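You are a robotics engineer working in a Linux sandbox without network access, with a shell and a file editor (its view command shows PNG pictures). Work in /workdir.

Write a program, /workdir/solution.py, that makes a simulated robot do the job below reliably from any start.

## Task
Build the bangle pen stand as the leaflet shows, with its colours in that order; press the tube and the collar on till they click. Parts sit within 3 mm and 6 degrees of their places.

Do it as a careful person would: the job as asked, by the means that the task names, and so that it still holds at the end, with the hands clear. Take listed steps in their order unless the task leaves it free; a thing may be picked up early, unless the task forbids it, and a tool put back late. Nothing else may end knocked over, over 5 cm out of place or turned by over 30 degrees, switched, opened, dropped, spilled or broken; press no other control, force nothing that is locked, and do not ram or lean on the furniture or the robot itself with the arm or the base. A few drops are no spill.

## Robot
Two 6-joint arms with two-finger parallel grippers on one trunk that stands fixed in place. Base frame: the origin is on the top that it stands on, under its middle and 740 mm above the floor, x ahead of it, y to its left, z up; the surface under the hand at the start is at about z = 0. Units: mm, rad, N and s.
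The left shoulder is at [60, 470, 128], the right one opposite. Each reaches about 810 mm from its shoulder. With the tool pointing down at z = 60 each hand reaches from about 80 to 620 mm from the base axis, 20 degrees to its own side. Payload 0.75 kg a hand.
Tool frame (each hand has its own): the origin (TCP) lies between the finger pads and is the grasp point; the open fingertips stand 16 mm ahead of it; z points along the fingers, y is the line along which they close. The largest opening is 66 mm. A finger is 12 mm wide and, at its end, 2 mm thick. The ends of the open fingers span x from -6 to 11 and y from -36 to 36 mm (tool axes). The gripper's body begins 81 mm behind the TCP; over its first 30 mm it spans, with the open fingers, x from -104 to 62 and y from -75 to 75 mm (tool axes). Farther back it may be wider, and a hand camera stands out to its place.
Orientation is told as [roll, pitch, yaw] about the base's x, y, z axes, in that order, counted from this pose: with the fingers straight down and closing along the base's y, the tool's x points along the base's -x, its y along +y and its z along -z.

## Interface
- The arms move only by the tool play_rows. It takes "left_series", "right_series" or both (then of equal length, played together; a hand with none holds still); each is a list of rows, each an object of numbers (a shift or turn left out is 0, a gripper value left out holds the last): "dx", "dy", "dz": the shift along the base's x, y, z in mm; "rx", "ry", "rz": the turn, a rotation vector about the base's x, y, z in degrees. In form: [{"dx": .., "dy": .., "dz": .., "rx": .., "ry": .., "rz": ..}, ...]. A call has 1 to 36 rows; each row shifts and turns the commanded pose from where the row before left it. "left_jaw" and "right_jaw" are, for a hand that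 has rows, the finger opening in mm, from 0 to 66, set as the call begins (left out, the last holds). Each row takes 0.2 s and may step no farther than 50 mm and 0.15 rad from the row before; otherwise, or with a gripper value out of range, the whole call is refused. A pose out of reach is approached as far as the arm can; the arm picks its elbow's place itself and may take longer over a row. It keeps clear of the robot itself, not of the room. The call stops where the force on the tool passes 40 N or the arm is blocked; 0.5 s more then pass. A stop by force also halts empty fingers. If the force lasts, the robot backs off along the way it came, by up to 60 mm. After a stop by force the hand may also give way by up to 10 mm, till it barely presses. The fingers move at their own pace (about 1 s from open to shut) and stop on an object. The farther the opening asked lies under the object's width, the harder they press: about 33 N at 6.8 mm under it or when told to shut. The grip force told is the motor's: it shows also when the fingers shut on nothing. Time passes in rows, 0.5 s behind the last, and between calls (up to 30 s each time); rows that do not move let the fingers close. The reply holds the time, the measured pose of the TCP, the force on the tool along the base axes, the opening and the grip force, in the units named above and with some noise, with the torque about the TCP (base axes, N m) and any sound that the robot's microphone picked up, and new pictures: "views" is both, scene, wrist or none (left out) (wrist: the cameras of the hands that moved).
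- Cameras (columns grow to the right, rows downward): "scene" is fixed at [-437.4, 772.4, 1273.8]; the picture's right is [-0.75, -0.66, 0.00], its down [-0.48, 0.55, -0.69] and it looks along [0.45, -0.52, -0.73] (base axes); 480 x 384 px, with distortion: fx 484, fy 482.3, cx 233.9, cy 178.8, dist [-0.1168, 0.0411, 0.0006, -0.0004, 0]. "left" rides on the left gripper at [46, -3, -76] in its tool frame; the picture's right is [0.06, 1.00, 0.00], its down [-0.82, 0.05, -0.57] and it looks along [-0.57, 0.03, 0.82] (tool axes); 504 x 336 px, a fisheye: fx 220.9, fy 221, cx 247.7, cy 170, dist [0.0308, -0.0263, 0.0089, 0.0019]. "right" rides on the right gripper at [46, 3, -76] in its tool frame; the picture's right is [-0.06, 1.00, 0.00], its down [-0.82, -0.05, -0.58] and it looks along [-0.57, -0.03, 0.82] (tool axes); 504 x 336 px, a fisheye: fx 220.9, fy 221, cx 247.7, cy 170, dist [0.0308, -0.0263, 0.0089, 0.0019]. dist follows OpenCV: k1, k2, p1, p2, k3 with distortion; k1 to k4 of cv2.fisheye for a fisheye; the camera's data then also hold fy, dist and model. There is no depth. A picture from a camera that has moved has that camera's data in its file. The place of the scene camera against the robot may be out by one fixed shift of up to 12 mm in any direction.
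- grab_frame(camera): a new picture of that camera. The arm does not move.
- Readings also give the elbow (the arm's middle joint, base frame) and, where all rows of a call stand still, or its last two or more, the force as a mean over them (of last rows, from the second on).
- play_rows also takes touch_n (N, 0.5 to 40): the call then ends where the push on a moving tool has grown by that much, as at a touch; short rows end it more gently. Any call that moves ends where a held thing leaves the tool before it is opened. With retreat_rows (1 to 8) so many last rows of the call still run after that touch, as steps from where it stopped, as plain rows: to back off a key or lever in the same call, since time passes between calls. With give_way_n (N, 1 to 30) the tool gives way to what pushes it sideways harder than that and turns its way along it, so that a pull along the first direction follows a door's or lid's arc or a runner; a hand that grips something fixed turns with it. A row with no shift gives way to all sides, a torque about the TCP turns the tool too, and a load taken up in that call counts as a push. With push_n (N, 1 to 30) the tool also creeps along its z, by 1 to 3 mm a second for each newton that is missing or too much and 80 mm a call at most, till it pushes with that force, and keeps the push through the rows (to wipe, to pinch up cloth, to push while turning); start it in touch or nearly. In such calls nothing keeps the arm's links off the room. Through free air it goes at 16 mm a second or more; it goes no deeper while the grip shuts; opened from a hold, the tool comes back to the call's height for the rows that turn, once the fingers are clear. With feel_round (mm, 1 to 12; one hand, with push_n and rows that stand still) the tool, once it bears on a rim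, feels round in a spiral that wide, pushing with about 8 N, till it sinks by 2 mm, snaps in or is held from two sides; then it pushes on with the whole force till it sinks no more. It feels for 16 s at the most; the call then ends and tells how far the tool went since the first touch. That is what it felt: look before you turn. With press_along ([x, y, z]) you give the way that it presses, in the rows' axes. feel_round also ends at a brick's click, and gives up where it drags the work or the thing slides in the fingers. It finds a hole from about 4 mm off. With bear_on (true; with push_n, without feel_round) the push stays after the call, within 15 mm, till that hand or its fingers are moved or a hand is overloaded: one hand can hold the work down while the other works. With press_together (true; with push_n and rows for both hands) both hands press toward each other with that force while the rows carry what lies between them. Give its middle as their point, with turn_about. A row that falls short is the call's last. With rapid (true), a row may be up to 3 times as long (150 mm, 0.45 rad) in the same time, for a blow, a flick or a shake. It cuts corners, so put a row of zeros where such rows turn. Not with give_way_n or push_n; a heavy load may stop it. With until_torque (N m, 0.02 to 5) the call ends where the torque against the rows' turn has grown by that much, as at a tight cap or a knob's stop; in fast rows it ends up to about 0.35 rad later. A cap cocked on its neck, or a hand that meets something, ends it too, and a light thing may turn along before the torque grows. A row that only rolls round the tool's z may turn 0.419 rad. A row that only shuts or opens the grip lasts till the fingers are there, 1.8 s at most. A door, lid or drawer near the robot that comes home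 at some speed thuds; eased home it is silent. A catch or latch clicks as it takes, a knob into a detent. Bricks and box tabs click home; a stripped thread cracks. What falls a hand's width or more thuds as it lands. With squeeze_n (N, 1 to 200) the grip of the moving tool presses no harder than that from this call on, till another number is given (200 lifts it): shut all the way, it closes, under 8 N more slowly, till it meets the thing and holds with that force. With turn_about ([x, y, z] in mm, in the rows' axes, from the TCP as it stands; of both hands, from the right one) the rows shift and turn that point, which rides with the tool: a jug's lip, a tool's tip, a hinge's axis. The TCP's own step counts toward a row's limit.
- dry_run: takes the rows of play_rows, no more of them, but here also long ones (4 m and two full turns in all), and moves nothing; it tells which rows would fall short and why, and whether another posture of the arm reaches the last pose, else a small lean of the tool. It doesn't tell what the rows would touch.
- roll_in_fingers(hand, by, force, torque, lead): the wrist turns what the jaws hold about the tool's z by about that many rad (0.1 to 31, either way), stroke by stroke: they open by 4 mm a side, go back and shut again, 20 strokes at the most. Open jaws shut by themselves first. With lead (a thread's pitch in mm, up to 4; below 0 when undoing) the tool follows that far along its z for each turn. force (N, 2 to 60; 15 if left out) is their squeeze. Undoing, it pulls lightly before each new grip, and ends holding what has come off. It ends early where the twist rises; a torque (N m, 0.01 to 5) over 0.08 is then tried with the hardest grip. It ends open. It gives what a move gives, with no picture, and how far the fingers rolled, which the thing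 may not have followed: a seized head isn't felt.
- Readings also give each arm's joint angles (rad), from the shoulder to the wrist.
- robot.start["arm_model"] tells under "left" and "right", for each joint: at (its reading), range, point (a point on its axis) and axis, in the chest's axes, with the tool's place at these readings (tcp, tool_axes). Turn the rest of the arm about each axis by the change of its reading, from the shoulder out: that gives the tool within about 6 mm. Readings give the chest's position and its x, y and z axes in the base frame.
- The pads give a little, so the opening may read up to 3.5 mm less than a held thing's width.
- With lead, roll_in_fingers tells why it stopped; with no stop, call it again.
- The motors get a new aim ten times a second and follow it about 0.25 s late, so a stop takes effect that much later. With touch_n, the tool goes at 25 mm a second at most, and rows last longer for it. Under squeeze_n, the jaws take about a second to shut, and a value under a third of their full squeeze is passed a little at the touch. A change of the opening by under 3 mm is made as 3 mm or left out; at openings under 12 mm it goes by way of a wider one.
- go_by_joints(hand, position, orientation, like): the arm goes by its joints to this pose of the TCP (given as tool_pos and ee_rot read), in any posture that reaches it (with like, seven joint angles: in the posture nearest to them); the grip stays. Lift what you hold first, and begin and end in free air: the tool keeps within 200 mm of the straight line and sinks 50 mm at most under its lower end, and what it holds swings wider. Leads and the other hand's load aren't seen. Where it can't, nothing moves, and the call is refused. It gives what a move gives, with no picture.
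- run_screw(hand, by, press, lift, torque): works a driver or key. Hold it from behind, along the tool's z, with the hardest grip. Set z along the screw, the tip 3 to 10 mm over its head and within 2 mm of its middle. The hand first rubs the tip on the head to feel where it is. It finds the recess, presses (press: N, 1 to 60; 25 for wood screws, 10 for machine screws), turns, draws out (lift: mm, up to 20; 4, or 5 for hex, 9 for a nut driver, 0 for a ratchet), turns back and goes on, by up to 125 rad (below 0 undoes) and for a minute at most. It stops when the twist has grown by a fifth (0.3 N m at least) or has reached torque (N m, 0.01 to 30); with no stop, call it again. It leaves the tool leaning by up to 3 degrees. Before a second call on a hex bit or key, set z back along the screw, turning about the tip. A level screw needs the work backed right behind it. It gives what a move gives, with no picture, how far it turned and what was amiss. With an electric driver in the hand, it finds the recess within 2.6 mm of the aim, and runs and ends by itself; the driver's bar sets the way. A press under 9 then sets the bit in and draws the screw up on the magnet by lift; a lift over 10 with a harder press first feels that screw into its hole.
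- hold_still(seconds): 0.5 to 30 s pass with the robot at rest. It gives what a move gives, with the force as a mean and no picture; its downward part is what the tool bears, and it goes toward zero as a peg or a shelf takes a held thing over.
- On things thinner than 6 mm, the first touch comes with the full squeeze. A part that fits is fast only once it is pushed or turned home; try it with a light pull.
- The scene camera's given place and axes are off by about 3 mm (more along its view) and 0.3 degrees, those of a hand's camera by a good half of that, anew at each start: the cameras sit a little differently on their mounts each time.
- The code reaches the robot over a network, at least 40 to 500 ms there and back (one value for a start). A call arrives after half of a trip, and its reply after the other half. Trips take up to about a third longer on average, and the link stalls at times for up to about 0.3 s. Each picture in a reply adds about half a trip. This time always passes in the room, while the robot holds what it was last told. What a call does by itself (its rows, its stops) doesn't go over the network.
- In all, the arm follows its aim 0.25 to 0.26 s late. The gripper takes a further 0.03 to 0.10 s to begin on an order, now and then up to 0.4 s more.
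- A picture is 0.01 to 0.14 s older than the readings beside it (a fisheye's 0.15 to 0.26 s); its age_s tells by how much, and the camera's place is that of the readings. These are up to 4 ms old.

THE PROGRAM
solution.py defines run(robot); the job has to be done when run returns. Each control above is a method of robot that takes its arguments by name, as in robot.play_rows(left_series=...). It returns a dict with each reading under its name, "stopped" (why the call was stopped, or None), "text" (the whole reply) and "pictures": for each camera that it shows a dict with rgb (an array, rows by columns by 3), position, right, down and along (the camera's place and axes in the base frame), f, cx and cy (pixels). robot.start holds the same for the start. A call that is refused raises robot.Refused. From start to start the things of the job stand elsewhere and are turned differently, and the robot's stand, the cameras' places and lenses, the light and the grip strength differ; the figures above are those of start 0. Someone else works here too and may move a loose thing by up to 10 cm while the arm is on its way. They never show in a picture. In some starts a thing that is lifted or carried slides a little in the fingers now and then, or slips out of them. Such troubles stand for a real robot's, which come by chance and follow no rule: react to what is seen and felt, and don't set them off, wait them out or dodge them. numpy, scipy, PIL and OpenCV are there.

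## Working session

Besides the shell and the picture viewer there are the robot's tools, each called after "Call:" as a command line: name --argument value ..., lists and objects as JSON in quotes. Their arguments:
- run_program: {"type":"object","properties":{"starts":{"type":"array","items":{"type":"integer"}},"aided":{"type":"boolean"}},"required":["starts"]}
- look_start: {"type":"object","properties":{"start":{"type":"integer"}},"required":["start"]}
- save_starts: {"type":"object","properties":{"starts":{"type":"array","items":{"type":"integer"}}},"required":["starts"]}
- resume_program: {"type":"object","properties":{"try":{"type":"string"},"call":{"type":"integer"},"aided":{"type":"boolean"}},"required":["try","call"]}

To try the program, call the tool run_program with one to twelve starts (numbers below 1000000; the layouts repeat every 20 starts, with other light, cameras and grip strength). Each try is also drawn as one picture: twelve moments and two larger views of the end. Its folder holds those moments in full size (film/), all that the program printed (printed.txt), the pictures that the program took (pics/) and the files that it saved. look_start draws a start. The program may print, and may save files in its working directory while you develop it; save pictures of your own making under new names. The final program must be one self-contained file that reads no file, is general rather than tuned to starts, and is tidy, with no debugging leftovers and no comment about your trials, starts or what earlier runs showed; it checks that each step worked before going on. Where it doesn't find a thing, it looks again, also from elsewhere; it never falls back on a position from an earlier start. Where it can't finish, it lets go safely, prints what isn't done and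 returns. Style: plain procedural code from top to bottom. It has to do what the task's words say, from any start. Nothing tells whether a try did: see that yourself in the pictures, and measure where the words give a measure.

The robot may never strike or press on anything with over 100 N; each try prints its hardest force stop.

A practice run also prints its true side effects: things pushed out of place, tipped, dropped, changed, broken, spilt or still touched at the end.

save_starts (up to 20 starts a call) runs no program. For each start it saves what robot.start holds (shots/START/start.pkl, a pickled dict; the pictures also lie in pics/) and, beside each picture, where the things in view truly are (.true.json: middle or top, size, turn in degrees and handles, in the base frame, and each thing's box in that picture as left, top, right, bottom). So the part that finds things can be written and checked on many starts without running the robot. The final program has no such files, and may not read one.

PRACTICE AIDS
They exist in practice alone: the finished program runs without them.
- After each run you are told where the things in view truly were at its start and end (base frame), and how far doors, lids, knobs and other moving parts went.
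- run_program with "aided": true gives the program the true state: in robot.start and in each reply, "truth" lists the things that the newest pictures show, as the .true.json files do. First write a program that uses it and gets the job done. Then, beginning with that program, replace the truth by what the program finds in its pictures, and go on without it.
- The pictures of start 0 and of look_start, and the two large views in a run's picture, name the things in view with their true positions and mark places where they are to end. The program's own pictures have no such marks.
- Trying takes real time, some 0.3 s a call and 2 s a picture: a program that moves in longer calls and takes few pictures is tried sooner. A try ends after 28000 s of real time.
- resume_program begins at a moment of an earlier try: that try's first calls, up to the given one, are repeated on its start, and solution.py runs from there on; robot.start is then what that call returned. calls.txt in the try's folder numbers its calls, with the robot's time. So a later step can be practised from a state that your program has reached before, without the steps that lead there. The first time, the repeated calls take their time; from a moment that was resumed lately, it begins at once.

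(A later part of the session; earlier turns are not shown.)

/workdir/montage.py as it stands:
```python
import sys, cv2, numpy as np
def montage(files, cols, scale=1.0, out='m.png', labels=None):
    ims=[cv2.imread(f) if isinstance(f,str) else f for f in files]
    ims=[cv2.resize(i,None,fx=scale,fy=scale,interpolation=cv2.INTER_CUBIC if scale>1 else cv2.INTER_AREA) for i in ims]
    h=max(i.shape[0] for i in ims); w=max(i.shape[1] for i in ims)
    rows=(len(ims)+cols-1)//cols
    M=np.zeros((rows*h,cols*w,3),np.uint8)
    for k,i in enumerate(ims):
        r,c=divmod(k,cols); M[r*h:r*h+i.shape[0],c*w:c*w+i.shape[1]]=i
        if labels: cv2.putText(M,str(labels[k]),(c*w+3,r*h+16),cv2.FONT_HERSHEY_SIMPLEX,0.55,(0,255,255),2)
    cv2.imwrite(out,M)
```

View /workdir/m.png

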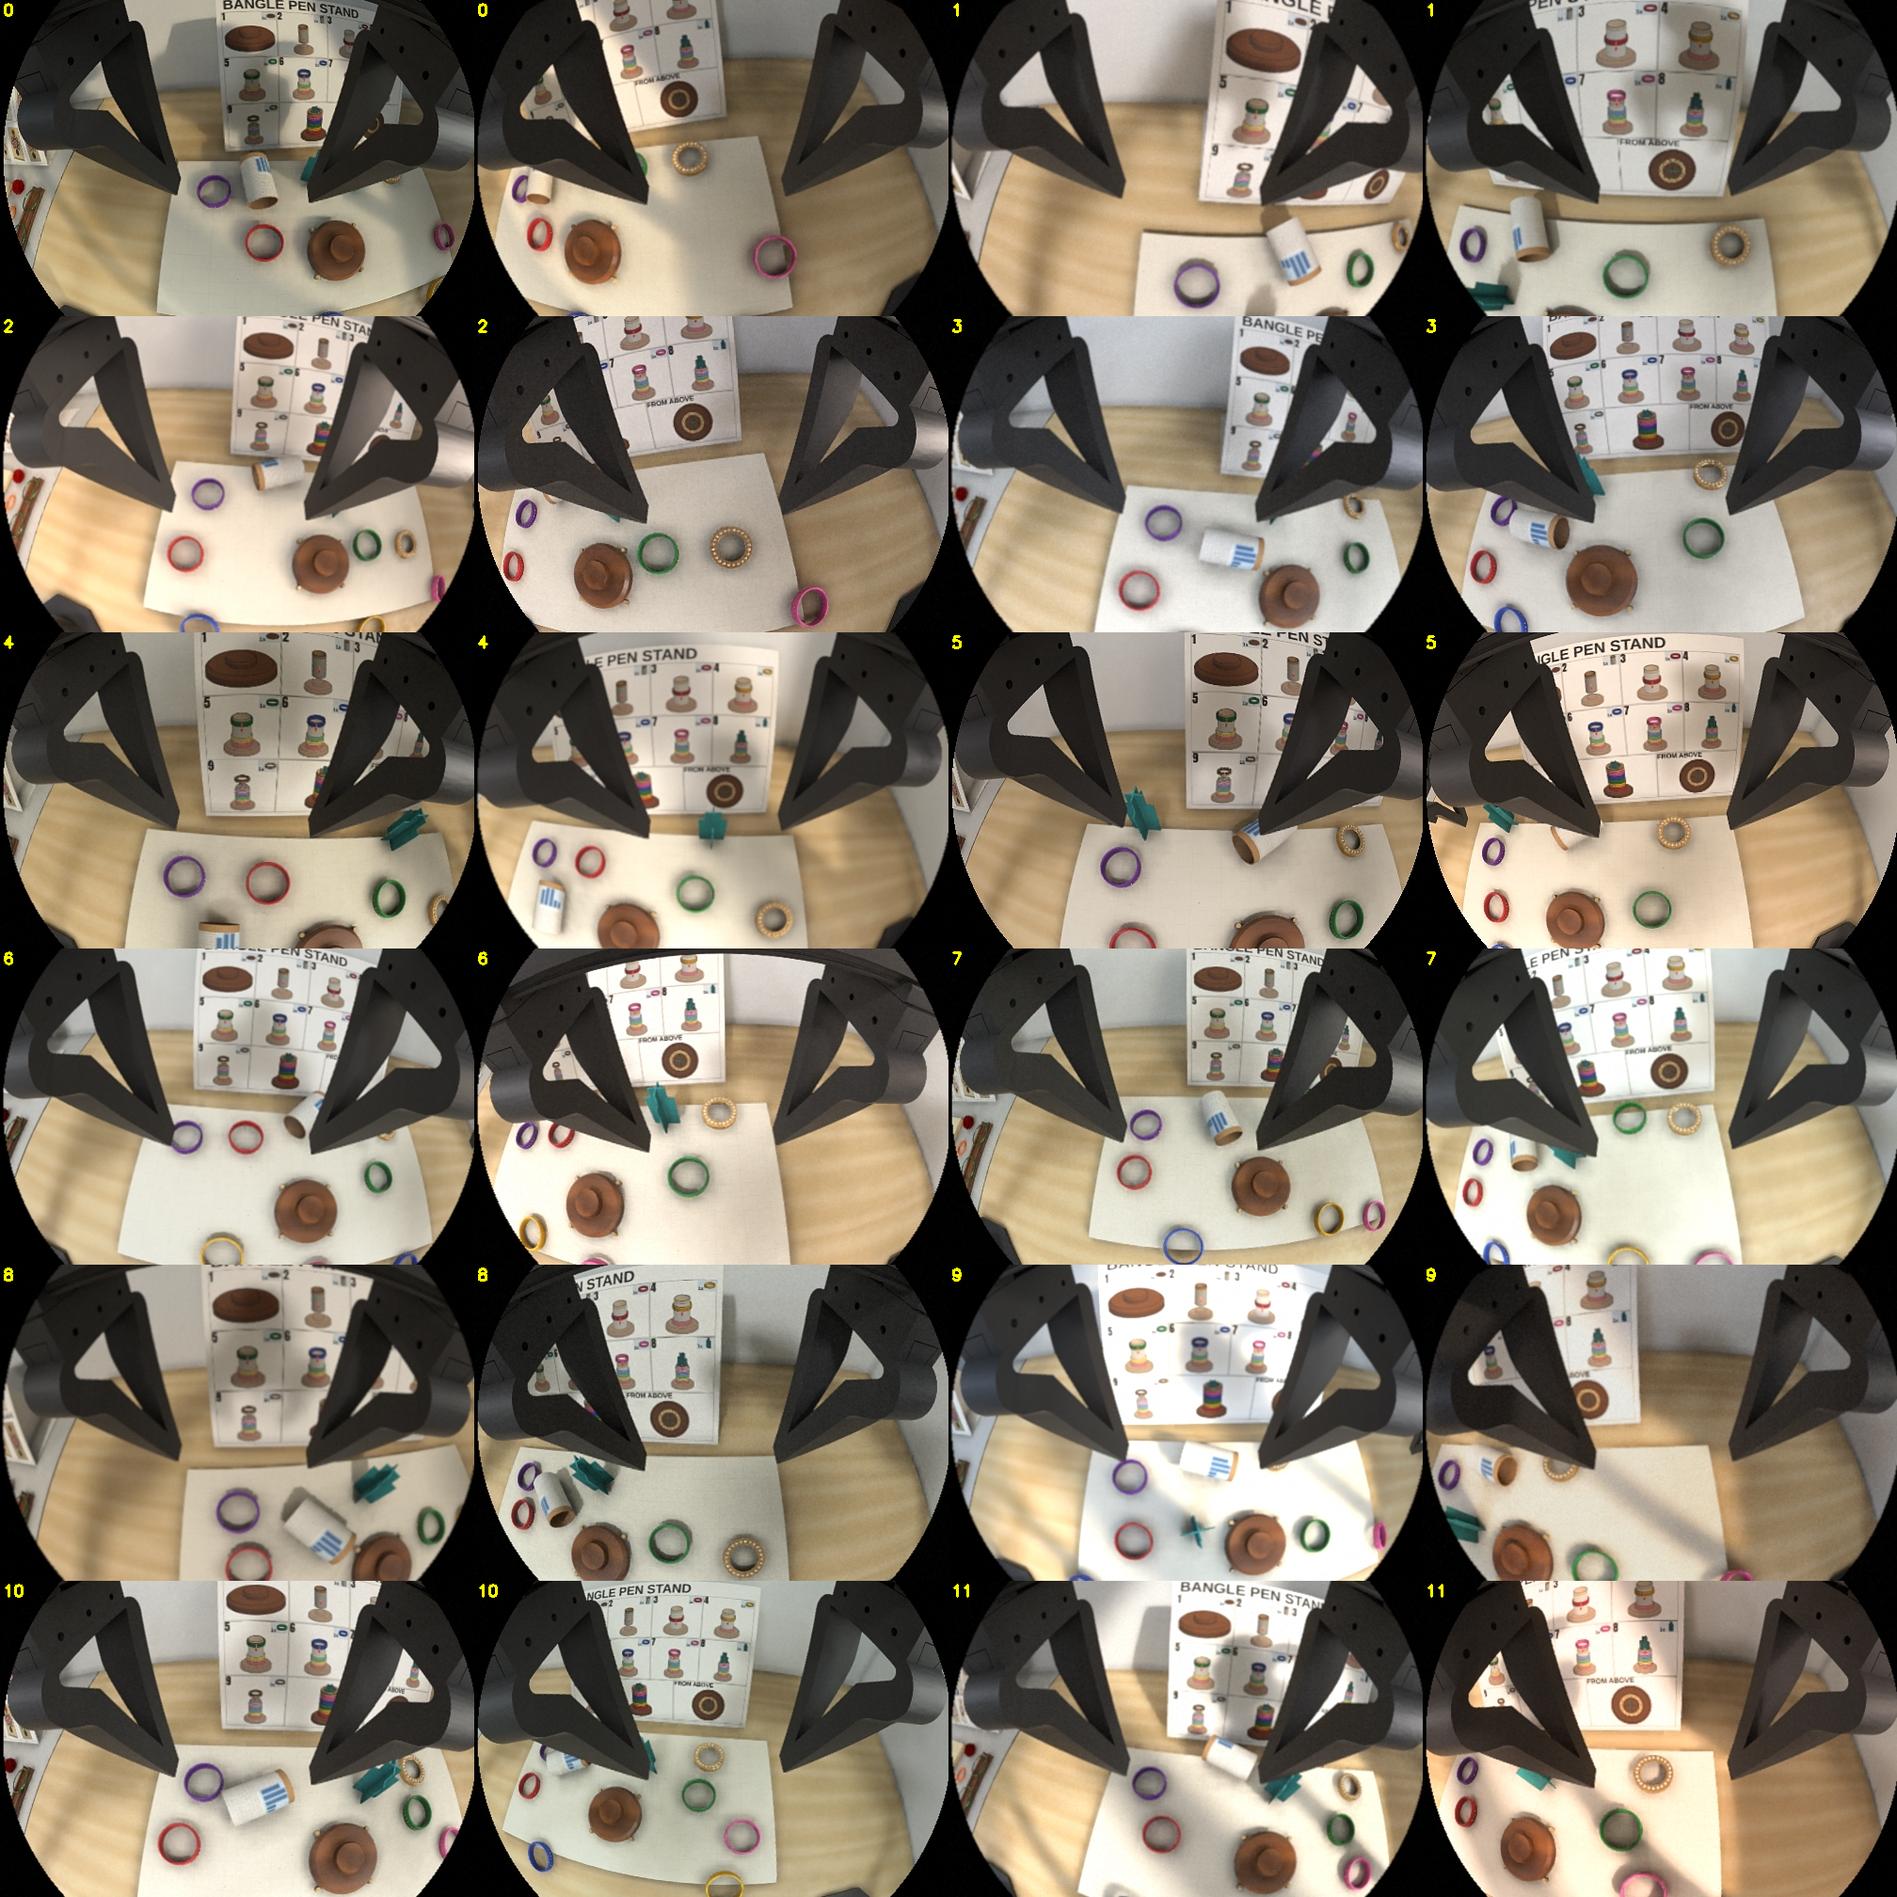

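```bash
cd /workdir; python3 -c "
from montage import *
ims=[]
for i in range(12,20):
  for c in ('left','right'):
    ims.append(cv2.imread(f'shots/{i}/pics/000_{c}.png')[::-1,::-1].copy())
montage(ims,4,0.9,'m.png',[f'{12+i//2}' for i in range(16)])
montage([f'shots/{i}/pics/000_scene.png' for i in range(12,20)],4,0.9,'m2.png',list(range(12,20)))
"
```

```text
(no output)
```

View /workdir/m.png

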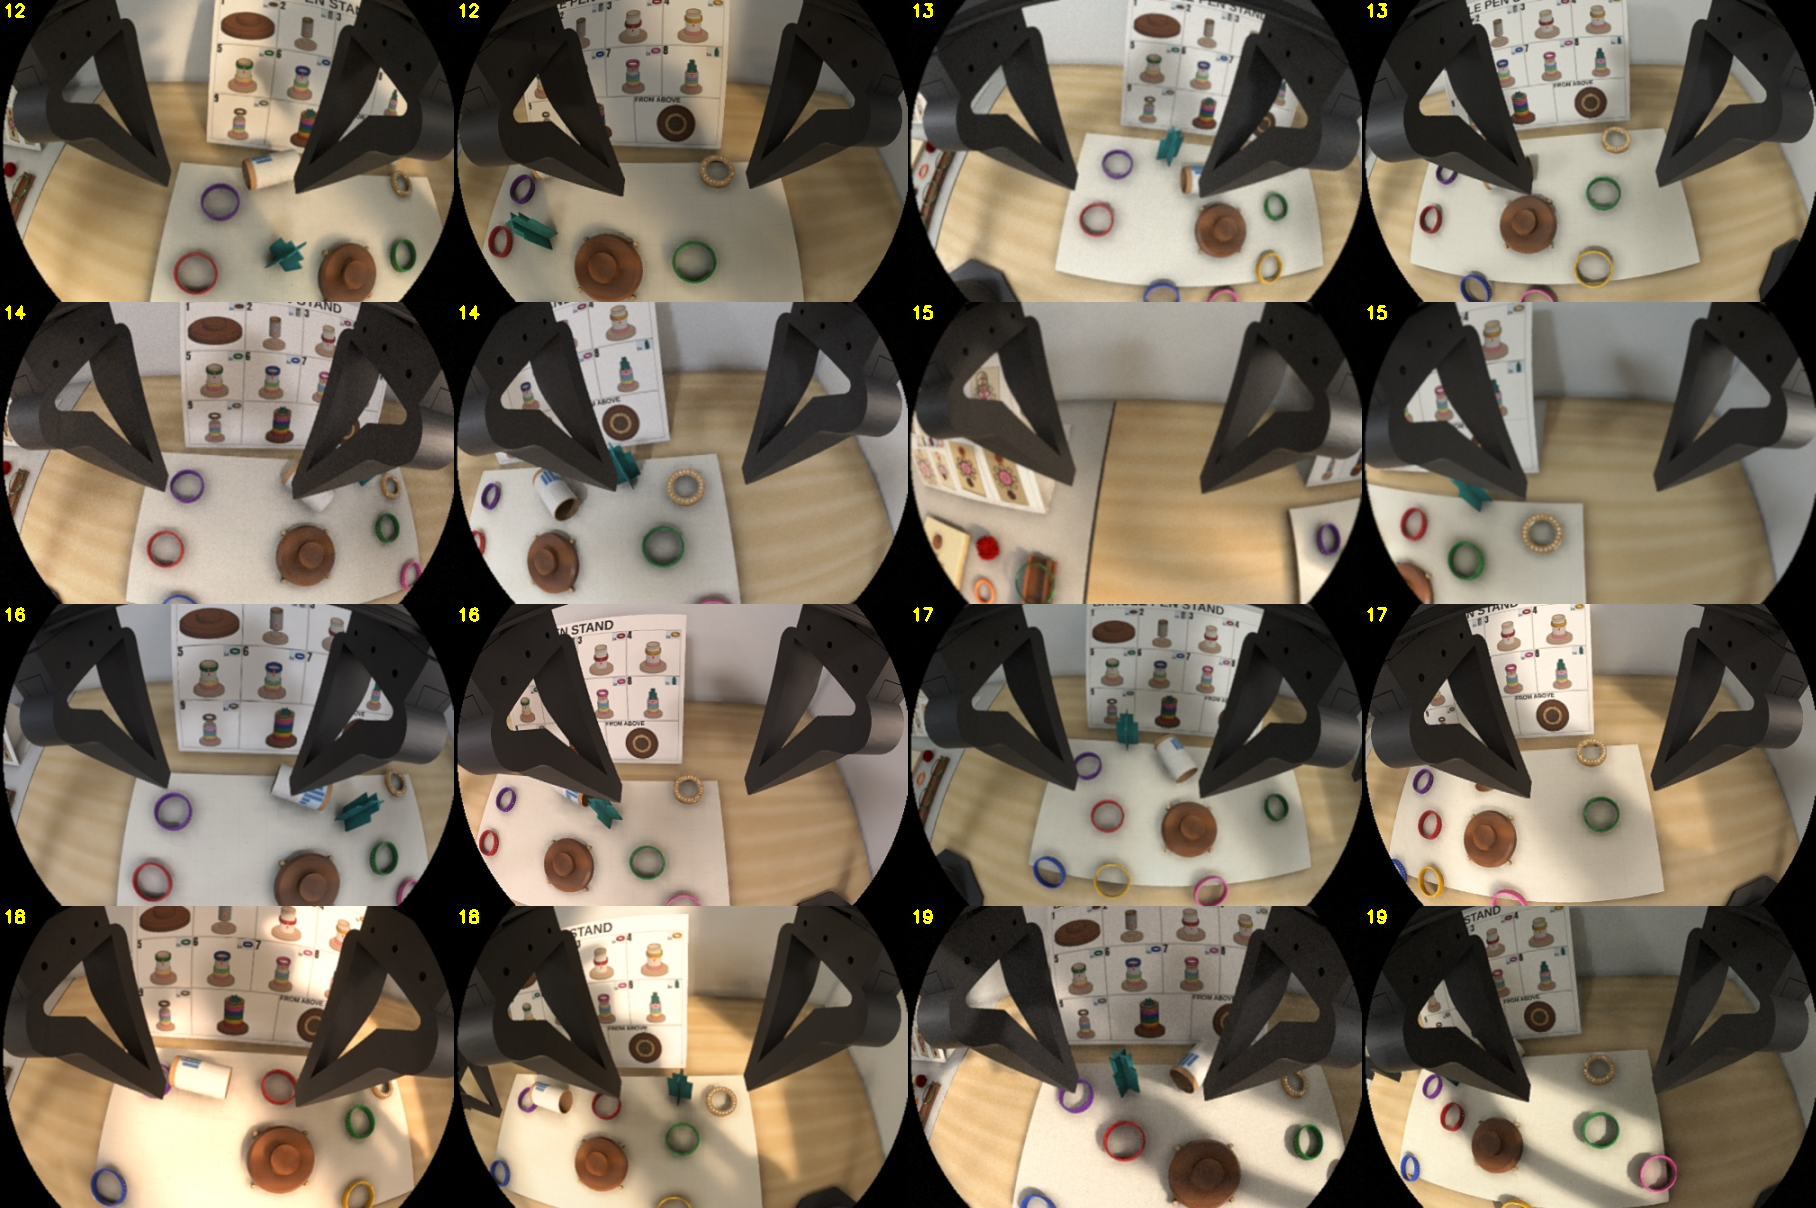

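View /workdir/m2.png

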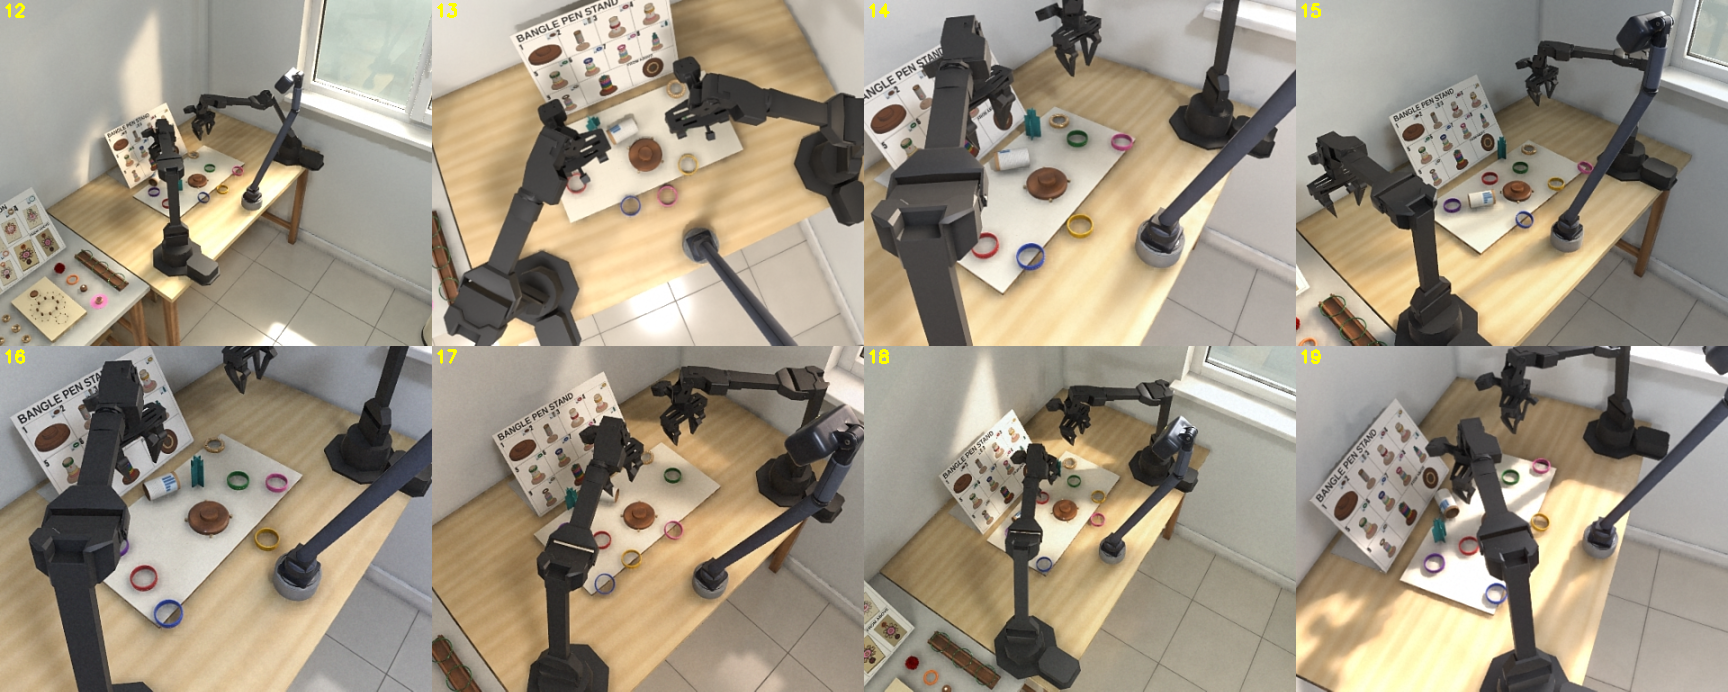

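Call:
look_start --start 1

```text
clock: 0.0
left_tool_pos: [373.7, 253.9, 226.8]
left_ee_rot: [0.008, 0.012, -0.002]
left_wrist_force: [0.2, 0.6, 0.2]
left_torque: [-0.03, -0.01, 0.0]
left_width: 65.9
left_grip_force: 0.0
left_joint angles: [0.604, 0.082, 0.0, 1.473, 0.0, 1.6, 0.6]
left_elbow: [129.0, 422.1, 422.0]
right_tool_pos: [345.8, -69.5, 224.7]
right_ee_rot: [-0.014, 0.01, 0.004]
right_wrist_force: [0.3, 0.2, 0.3]
right_torque: [0.03, -0.01, 0.01]
right_width: 65.9
right_grip_force: 0.1
right_joint angles: [0.951, 0.531, 0.0, 0.812, 0.0, 1.817, 0.946]
right_elbow: [178.0, -304.2, 357.1]
chest position: [-0.1, 0.0, 128.1]
chest axes: [[1.0, 0.0004, 0.0], [-0.0004, 1.0, 0.0], [0.0, 0.0, 1.0]]
pictures: runs/002_start1/pics/000_scene.png, runs/002_start1/pics/000_right.png, runs/002_start1/pics/000_left.png
```

```bash
cd /workdir; python3 -c "
from montage import *
montage([f'runs/002_start1/pics/000_{c}.png' for c in ('scene','left','right')],2,1.6,'m.png')
"; python3 - <<'EOF'
import pickle
for s in range(20):
    d=pickle.load(open(f'/workdir/shots/{s}/start.pkl','rb'))
    p=d['pictures']
    print(s,d['left_tool_pos'],d['right_tool_pos'],d['left_ee_rot'], d['right_ee_rot'],p['scene']['position'],p['scene']['f'],p['left']['f'],p['right']['f'],p['left']['rgb'].shape, d['arm_model']['left']['point'][1], d['chest position'] if 'chest position' in d else '')
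EOF
```

```text
0 [299.3, 187.3, 261.7] [319.7, -148.9, 225.5] [0.012, 0.009, -0.003] [-0.014, 0.011, 0.005] [-437.4  772.4 1273.8] 484.0 220.9 220.9 (336, 504, 3) [60.0, 470.0, 0.0] [0.0, 0.1, 127.9]
1 [373.7, 253.9, 226.8] [345.8, -69.5, 224.7] [0.008, 0.012, -0.002] [-0.014, 0.01, 0.004] [-145.7  144.1  944.8] 471.9 220.9 220.9 (336, 504, 3) [60.0, 470.0, 0.0] [-0.1, 0.0, 128.1]
2 [305.2, 178.3, 267.7] [326.4, -135.7, 226.2] [0.012, 0.01, -0.004] [-0.014, 0.007, 0.003] [-389.4  733.9  831.3] 484.0 220.9 220.9 (336, 504, 3) [60.0, 470.0, 0.0] [0.1, 0.0, 127.9]
3 [337.6, 102.2, 249.4] [316.1, -155.2, 226.0] [0.014, 0.009, -0.005] [-0.014, 0.01, 0.005] [  26.9  -88.4 1014.6] 409.1 220.9 220.9 (336, 504, 3) [60.0, 470.0, 0.0] [-0.1, 0.0, 127.9]
4 [318.2, 152.6, 225.9] [277.2, -81.0, 277.7] [0.012, 0.01, -0.005] [-0.014, 0.009, 0.006] [  -6.8 -283.7  940.9] 368.0 220.9 220.9 (336, 504, 3) [60.0, 470.0, 0.0] [-0.0, 0.0, 128.1]
5 [341.0, 87.9, 225.1] [316.4, -156.3, 273.7] [0.015, 0.011, -0.007] [-0.012, 0.011, 0.005] [-144.1 -421.8  865.8] 466.9 220.9 220.9 (336, 504, 3) [60.0, 470.0, 0.0] [0.0, 0.1, 128.0]
6 [314.6, 160.3, 256.3] [324.6, -137.7, 226.6] [0.012, 0.009, -0.004] [-0.011, 0.009, 0.005] [-242.6  450.9  670.1] 484.0 220.9 220.9 (336, 504, 3) [60.0, 470.0, 0.0] [0.0, 0.1, 128.0]
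7 [284.4, 46.3, 272.2] [333.9, -251.6, 248.2] [0.014, 0.007, -0.005] [-0.011, 0.01, 0.004] [-110.5 -496.3  815.6] 436.5 220.9 220.9 (336, 504, 3) [60.0, 470.0, 0.0] [0.2, -0.1, 128.0]
8 [352.8, 223.2, 226.8] [326.8, -130.8, 250.6] [0.009, 0.011, -0.003] [-0.012, 0.011, 0.005] [-180.7  452.1  775.6] 484.0 220.9 220.9 (336, 504, 3) [60.0, 470.0, 0.0] [-0.0, -0.1, 128.0]
9 [321.4, 144.8, 264.7] [322.4, -142.1, 226.3] [0.01, 0.01, -0.005] [-0.012, 0.009, 0.006] [-143.1 -469.1  744.9] 449.4 220.9 220.9 (336, 504, 3) [60.0, 470.0, 0.0] [0.2, 0.1, 128.1]
10 [346.0, 65.6, 225.4] [280.1, -214.6, 292.3] [0.014, 0.009, -0.005] [-0.009, 0.01, 0.002] [-20.8 418.6 729.4] 471.3 220.9 220.9 (336, 504, 3) [60.0, 470.0, 0.0] [-0.1, 0.2, 127.9]
11 [335.5, 108.9, 264.4] [361.2, -208.2, 226.5] [0.012, 0.009, -0.006] [-0.011, 0.011, 0.0] [-335.4  564.1  965.1] 484.0 220.9 220.9 (336, 504, 3) [60.0, 470.0, 0.0] [0.1, -0.1, 128.0]
12 [352.3, 224.0, 226.2] [345.6, -72.6, 225.0] [0.011, 0.012, -0.004] [-0.014, 0.011, 0.004] [-792.9 1364.2 1397.1] 484.0 220.9 220.9 (336, 504, 3) [60.0, 470.0, 0.0] [-0.1, -0.2, 127.9]
13 [294.4, 195.1, 272.2] [279.3, -71.8, 257.5] [0.009, 0.01, -0.003] [-0.012, 0.005, 0.003] [ 114.7  123.  1022. ] 384.5 220.9 220.9 (336, 504, 3) [60.0, 470.0, 0.0] [0.1, 0.1, 128.0]
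14 [332.9, 115.7, 249.5] [353.3, -222.0, 226.3] [0.014, 0.011, -0.005] [-0.011, 0.011, 0.005] [-113.3  483.5  698.2] 427.3 220.9 220.9 (336, 504, 3) [60.0, 470.0, 0.0] [0.1, 0.0, 128.0]
15 [395.4, 469.4, 221.5] [366.7, -333.3, 226.9] [0.002, 0.014, 0.0] [-0.003, 0.014, 0.003] [-469.7  807.   982.1] 477.9 220.9 220.9 (336, 504, 3) [60.0, 470.0, 0.0] [-0.2, -0.0, 128.1]
16 [337.3, 101.1, 225.1] [289.8, -201.6, 290.0] [0.014, 0.01, -0.005] [-0.007, 0.009, 0.006] [-153.7  476.7  781. ] 454.3 220.9 220.9 (336, 504, 3) [60.0, 470.0, 0.0] [0.2, -0.0, 128.0]
17 [277.6, 77.0, 278.4] [301.1, -183.8, 254.0] [0.016, 0.008, -0.005] [-0.012, 0.007, 0.006] [-265.9  514.9 1150.2] 484.0 220.9 220.9 (336, 504, 3) [60.0, 470.0, 0.0] [0.0, -0.1, 128.1]
18 [287.4, 21.1, 224.9] [290.7, -200.7, 293.4] [0.016, 0.007, -0.005] [-0.007, 0.009, 0.005] [-330.2  772.9 1448.7] 484.0 220.9 220.9 (336, 504, 3) [60.0, 470.0, 0.0] [-0.0, 0.1, 127.9]
19 [335.7, 107.5, 225.9] [321.8, -145.4, 254.9] [0.014, 0.01, -0.003] [-0.012, 0.009, 0.005] [   2.1  745.8 1068.4] 484.0 220.9 220.9 (336, 504, 3) [60.0, 470.0, 0.0] [-0.0, -0.1, 128.1]
```

View /workdir/m.png

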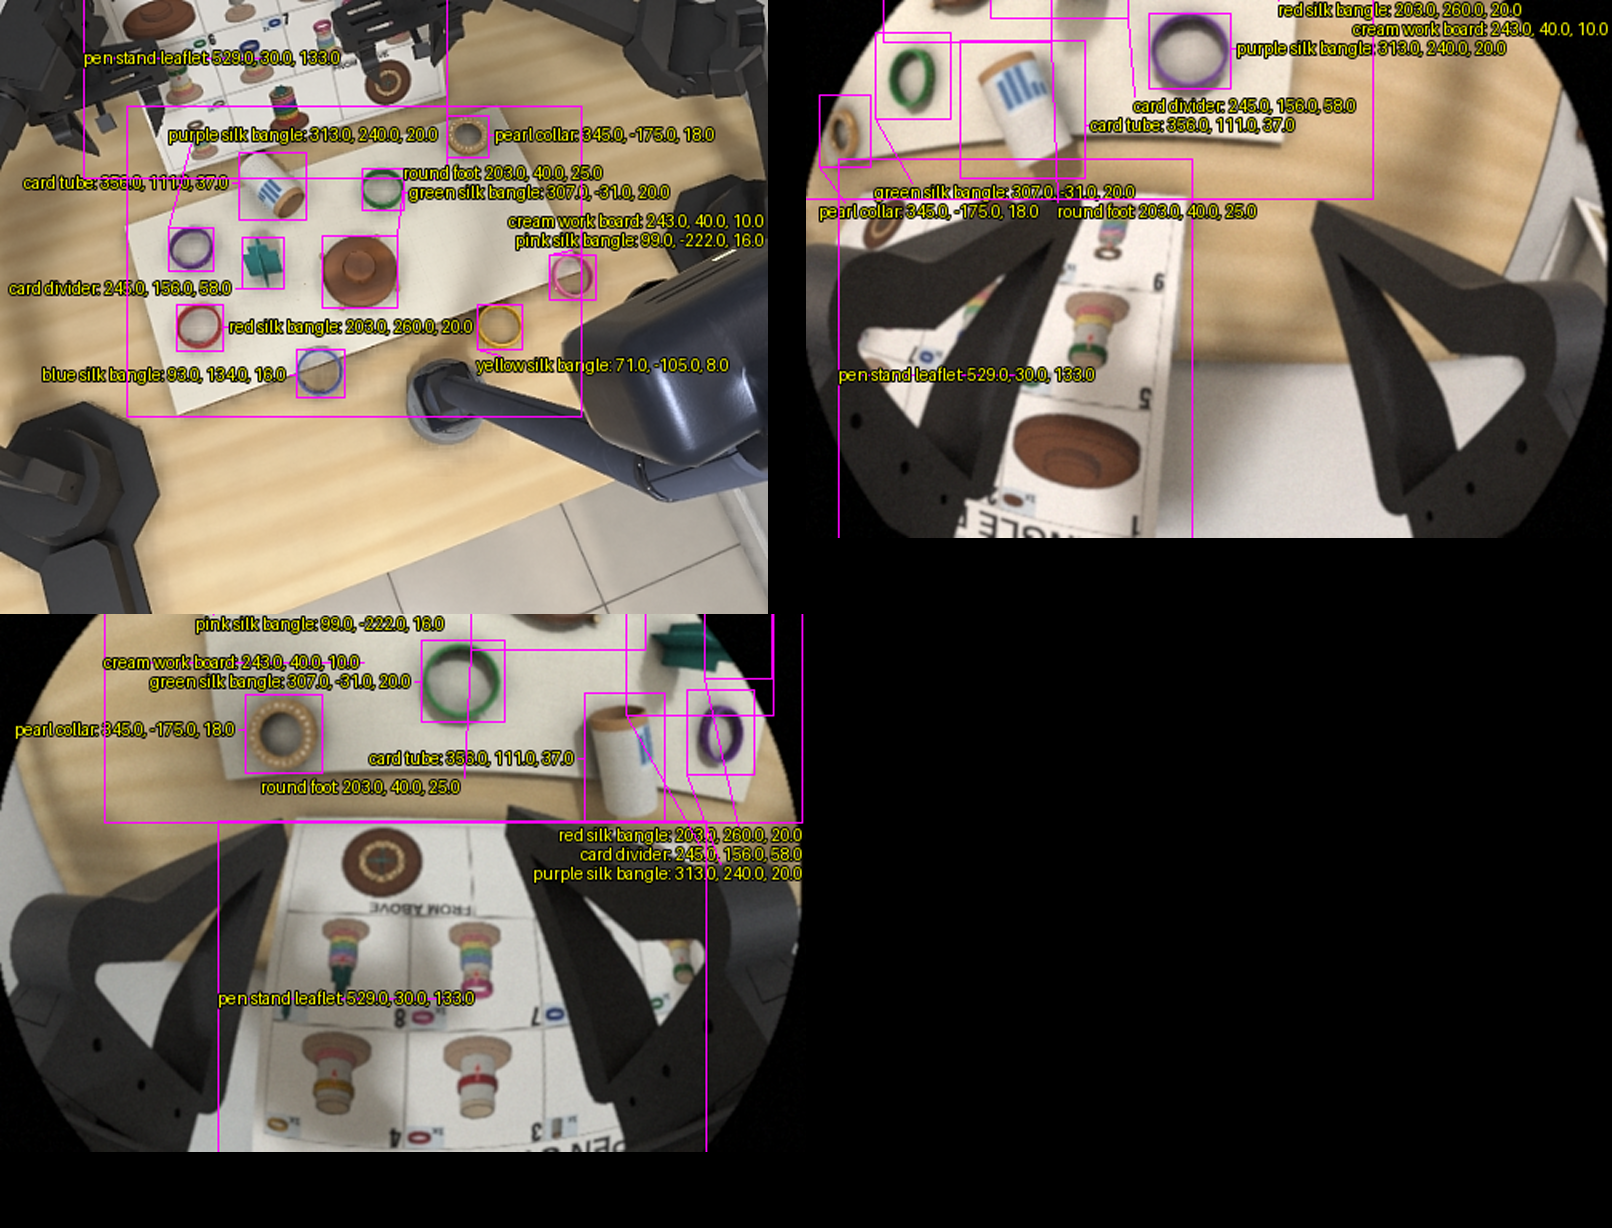

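```bash
cd /workdir; cat > solution.py <<'EOF'
import numpy as np, pickle
from scipy.spatial.transform import Rotation as Rot
R0=np.diag([-1.,1,-1])
LOG=[]
def pose(r,h):
    return np.array(r[h+'_tool_pos'],float), Rot.from_euler('xyz',r[h+'_ee_rot']).as_matrix()@R0
def run(robot):
    S={'r':robot.start}
    LOG.append(('start',robot.start))
    truth={t['name']:t for t in robot.start['truth']} if isinstance(robot.start['truth'],list) else robot.start['truth']
    print(robot.start['truth'])
    def move(h,p,R,views='none',tag='',**kw):
        p0,Rr=pose(S['r'],h)
        d=np.array(p)-p0; w=Rot.from_matrix(R@Rr.T).as_rotvec()
        n=int(max(1,np.ceil(np.linalg.norm(d)/30),np.ceil(np.linalg.norm(w)/0.12)))
        wd=np.degrees(w)/n
        rows=[dict(dx=d[0]/n,dy=d[1]/n,dz=d[2]/n,rx=wd[0],ry=wd[1],rz=wd[2])]*n+[{}]*2
        S['r']=r=robot.play_rows(**{h+'_series':rows},views=views,**kw)
        p1,R1=pose(r,h)
        print(tag,h,'want',np.round(p,1),'err',np.round(p1-p,1),np.round(np.degrees(Rot.from_matrix(R1@R.T).as_rotvec()),1),'F',r[h+'_wrist_force'],r['stopped'])
        LOG.append((tag,r))
        return r
    def ori(r,p,y): return Rot.from_euler('xyz',[r,p,y],degrees=True).as_matrix()@R0
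    r=move('left',[430,130,230],ori(0,-20,0),'wrist','leaf1')
    print(r['text'])
    move('left',[430,130,230],ori(0,-20,0),'none','again')
    move('left',[430,130,230],ori(0,-20,0),'none','again')
    move('left',[520,170,180],ori(0,-25,0),'wrist','leaf2')
    move('left',[540,70,190],ori(0,-25,0),'wrist','leaf3')
    move('left',[500,30,130],ori(0,-10,0),'wrist','leaf4')
    move('left',[520,150,130],ori(0,-10,0),'wrist','leaf5')
    move('left',[400,165,170],ori(0,0,0),'none','up')
    move('left',[424,165,110],ori(0,0,0),'wrist','tube')
    move('left',[323,157,70],ori(0,0,0),'wrist','red')
    move('left',[303,40,90],ori(0,0,0),'wrist','foot')
    move('left',[370,65,150],ori(0,0,0),'wrist','div')
    move('left',[300,300,230],ori(0,0,0),'none','away')
    move('right',[520,-70,190],ori(0,-25,0),'wrist','leaf6')
    move('right',[520,-90,110],ori(0,-10,0),'wrist','leaf7')
    move('right',[447,-120,60],ori(0,0,0),'wrist','collar')
    move('right',[400,-120,50],ori(0,0,0),'wrist','collar')
    move('right',[300,-200,230],ori(0,0,0),'both','away')
    pickle.dump(LOG,open('log.pkl','wb'))
EOF
```

```text
(no output)
```

Call:
run_program --starts '[0]' --aided true

```text
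start 0: the program ran to its end; ended at 34 s after 18 calls; force stops 0; side effects: none; picture: runs/003_start0/film.png
truly, at the start (base frame, mm): red silk bangle middle [323.0, 157.0, 20.0], turned -19.0 degrees; yellow silk bangle middle [174.0, -173.0, 14.0], turned -24.0 degrees; green silk bangle middle [438.0, -20.0, 20.0], turned 14.0 degrees; blue silk bangle middle [177.0, 63.0, 14.0], turned 64.0 degrees; pink silk bangle middle [280.0, -223.0, 20.0], turned -168.0 degrees; card divider middle [433.0, 65.0, 58.0], turned -107.0 degrees; card tube middle [424.0, 165.0, 37.0], turned 155.0 degrees; pearl collar middle [447.0, -120.0, 18.0], turned 36.0 degrees; purple silk bangle middle [413.0, 240.0, 20.0], turned -90.0 degrees; round foot middle [303.0, 40.0, 25.0], turned -90.0 degrees; cream work board middle [343.0, 40.0, 10.0], turned -90.0 degrees; pen stand leaflet middle [621.0, 24.0, 133.0], turned -86.0 degrees
truly, at the end (base frame, mm): red silk bangle middle [323.0, 157.0, 20.0], turned -19.0 degrees; yellow silk bangle middle [174.0, -173.0, 14.0], turned -24.0 degrees; green silk bangle middle [438.0, -20.0, 20.0], turned 14.0 degrees; blue silk bangle middle [177.0, 63.0, 14.0], turned 64.0 degrees; pink silk bangle middle [280.0, -223.0, 20.0], turned -168.0 degrees; card divider middle [433.0, 65.0, 58.0], turned -107.0 degrees; card tube middle [424.0, 165.0, 37.0], turned 155.0 degrees; pearl collar middle [447.0, -120.0, 18.0], turned 36.0 degrees; purple silk bangle middle [413.0, 240.0, 20.0], turned -90.0 degrees; round foot middle [303.0, 40.0, 25.0], turned -90.0 degrees; cream work board middle [343.0, 40.0, 10.0], turned -90.0 degrees; pen stand leaflet middle [621.0, 24.0, 133.0], turned -86.0 degrees
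65.0]}]
leaf1 left want [430 130 230] err [-3.6  1.5 -1.7] [ 0.1  0.6 -0.4] F [-7.1, 6.4, -3.1] None
clock: 2.0
left_tool_pos: [426.4, 131.5, 228.3]
left_ee_rot: [0.002, -0.338, -0.007]
left_wrist_force: [-7.1, 6.4, -3.1]
left_mean force: [-6.79, 7.27, -3.88]
left_torque: [0.04, 0.2, 0.07]
left_width: 66.0
left_grip_force: 0.0
left_joint angles: [0.845, 0.33, 0.0, 1.161, -0.251, 1.426, 0.846]
left_elbow: [162.0, 355.1, 393.1]
right_tool_pos: [319.9, -149.2, 225.5]
right_ee_rot: [-0.016, 0.009, 0.005]
right_wrist_force: [-0.4, -1.4, -0.2]
right_mean force: [-0.35, -0.88, -0.58]
right_torque: [0.14, -0.01, 0.02]
right_width: 66.0
right_grip_force: 0.1
right_joint angles: [0.892, 0.195, 0.0, 1.326, -0.002, 1.637, 0.885]
right_elbow: [133.1, -379.1, 411.0]
left joints allow a turn about the tool's z of: [3.84, -2.094]
chest position: [0.0, 0.1, 127.9]
chest axes: [[1.0, 0.0, 0.0], [0.0, 1.0, 0.0], [0.0, 0.0, 1.0]]
again left want [430 130 230] err [ 1.   0.  -0.2] [ 0.2 -0.3 -0. ] F [-7.0, 8.2, -3.6] None
again left want [430 130 230] err [ 1.1 -0.2 -0.1] [ 0.1 -0.3 -0.1] F [-6.1, 6.2, -2.9] None
leaf2 left want [520 170 180] err [ 0.8 -1.9  4.9] [-1.1 -0.1  0.4] F [1.4, -1.0, 2.8] None
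leaf3 left want [540  70 190] err [-2.9  7.  -7.8] [ 0.6  0.4 -0.1] F [-4.1, 5.4, -1.2] None
leaf4 left want [500  30 130] err [37.  46.4 39.7] [  1.3 -13.6  -0.7] F [-3.3, 2.8, -1.5] None
leaf5 left want [520 150 130] err [-1.2  0.5 -1.3] [0.1 0.4 0.9] F [14.1, -11.4, 2.8] None
up left want [400 165 170] err [ 2.  -1.1  6.8] [-0.4 -0.8 -0.3] F [9.2, -9.1, 0.7] None
tube left want [424 165 110] err [-3.8  2.3 12.7] [-1.  -0.7  0.3] F [1.7, -0.7, 3.7] None
red left want [323 157  70] err [ -0.6  -0.8 -10.1] [ 0.9  0.8 -0. ] F [7.5, -8.3, -1.5] None
foot left want [303  40  90] err [0.8 2.6 3.3] [-0.3 -0.4 -0. ] F [-4.6, 10.1, -2.5] None
div left want [370  65 150] err [1.4 0.  0.6] [ 0.2 -0.1  0.4] F [-8.0, 11.5, -3.8] None
away left want [300 300 230] err [ 0.7 -3.6  2.8] [-0.5  0.2 -0.2] F [5.4, -5.1, 2.6] None
leaf6 right want [520 -70 190] err [-2.7  2.5 -1.3] [0.2 0.4 0.6] F [-11.8, -14.4, -5.5] None
leaf7 right want [520 -90 110] err [ 2.9 -3.4  2. ] [ 0.2 -0.5 -0.6] F [-9.1, -7.6, -1.1] None
collar right want [ 447 -120   60] err [ -2.3  -2.6 -12.4] [-1.   1.   0.1] F [12.1, 9.6, -1.6] None
collar right want [ 400 -120   50] err [-1.1  2.4  2. ] [-0.1 -0.2  0.2] F [8.9, 9.3, -0.6] None
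away right want [ 300 -200  230] err [3.3 0.7 5.4] [0. 0. 0.] F [0.6, -0.1, -4.9] None
```

```bash
cd /workdir; ls runs/003_start0 runs/003_start0/pics; head -c 1500 runs/003_start0/printed.txt; cat runs/003_start0/calls.txt | head -5; python3 -c "
from montage import *
import glob
fs=sorted(glob.glob('runs/003_start0/pics/*.png'))
fs=[f for f in fs if 'scene' not in f and '000_' not in f]
print(fs)
ims=[cv2.imread(f)[::-1,::-1].copy() for f in fs]
montage([ims[i] for i in (0,1,2,3,4,9)],2,1.9,'m.png')
montage([ims[i] for i in (5,6,7,8,10,11)],2,1.9,'m2.png')
"
```

```text
runs/003_start0:
calls.txt
film
film.png
log.pkl
pics
printed.txt
solution.py

runs/003_start0/pics:
000_left.json
000_left.png
000_right.json
000_right.png
000_scene.json
000_scene.png
001_left.json
001_left.png
004_left.json
004_left.png
006_left.json
006_left.png
007_left.json
007_left.png
008_left.json
008_left.png
011_left.json
011_left.png
012_left.json
012_left.png
013_left.json
013_left.png
015_left.json
015_left.png
017_right.json
017_right.png
019_right.json
019_right.png
020_right.json
020_right.png
021_right.json
021_right.png
023_right.json
023_right.png
023_scene.json
023_scene.png
[{'name': 'red silk bangle', 'centre': [323.0, 157.0, 20.0], 'size': [59.0, 59.0, 15.0], 'yaw': -19.0, 'tilt': 0, 'foot_top_z': [12.0, 27.0]}, {'name': 'yellow silk bangle', 'centre': [174.0, -173.0, 14.0], 'size': [59.0, 59.0, 15.0], 'yaw': -24.0, 'tilt': 12, 'foot_top_z': [-2.0, 29.0]}, {'name': 'green silk bangle', 'centre': [438.0, -20.0, 20.0], 'size': [59.0, 59.0, 15.0], 'yaw': 14.0, 'tilt': 0, 'foot_top_z': [12.0, 27.0]}, {'name': 'blue silk bangle', 'centre': [177.0, 63.0, 14.0], 'size': [59.0, 59.0, 15.0], 'yaw': 64.0, 'tilt': 13, 'foot_top_z': [-2.0, 30.0]}, {'name': 'pink silk bangle', 'centre': [280.0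, -223.0, 20.0], 'size': [59.0, 59.0, 15.0], 'yaw': -168.0, 'tilt': 0, 'foot_top_z': [12.0, 27.0]}, {'name': 'card divider', 'centre': [433.0, 65.0, 58.0], 'size': [43.0, 43.0, 92.0], 'yaw': -107.0, 'tilt': 0, 'foot_top_z': [12.0, 104.0]}, {'name': 'card tube', 'centre': [424.0, 165.0, 37.0], 'size': [49.0, 49.0, 84.0], 'yaw': 155.0, 'tilt': 90, 'foot_top_z': [12.0, 61.0]}, {'name': 'pearl collar', 'centre': [447.0, -120.0, 18.0], 'size': [59.0, 59.0, 11.0], 'yaw': 36.0, 'tilt': 0, 'foot_top_z': [12.0, 23.0]}, {'name': 'purple silk bangle', 'centre': [413.0, 240.0, 20.0], 'size': [59.0, 59.0, 15.0], 'yaw': -90.0, 'tilt': 0, 'foot_top_z': [12.0, 27.0]}, {'name': 'round foot', 'centre': [303.0, 40.0, 25.0], 'size': [100.0, 100.0, 26.0], 'yaw': -90.0, 'tilt': 0, 'foot_top_z': [12.0, 38.0]}, {'name': 'cream work board', 'centre': [343.0, 40.0, 10.0], 'size': [560.0, 280.01 2.0 s play_rows
2 3.3 s play_rows
3 4.5 s play_rows
4 6.4 s play_rows
5 7.9 s play_rows
['runs/003_start0/pics/001_left.png', 'runs/003_start0/pics/004_left.png', 'runs/003_start0/pics/006_left.png', 'runs/003_start0/pics/007_left.png', 'runs/003_start0/pics/008_left.png', 'runs/003_start0/pics/011_left.png', 'runs/003_start0/pics/012_left.png', 'runs/003_start0/pics/013_left.png', 'runs/003_start0/pics/015_left.png', 'runs/003_start0/pics/017_right.png', 'runs/003_start0/pics/019_right.png', 'runs/003_start0/pics/020_right.png', 'runs/003_start0/pics/021_right.png', 'runs/003_start0/pics/023_right.png']
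```

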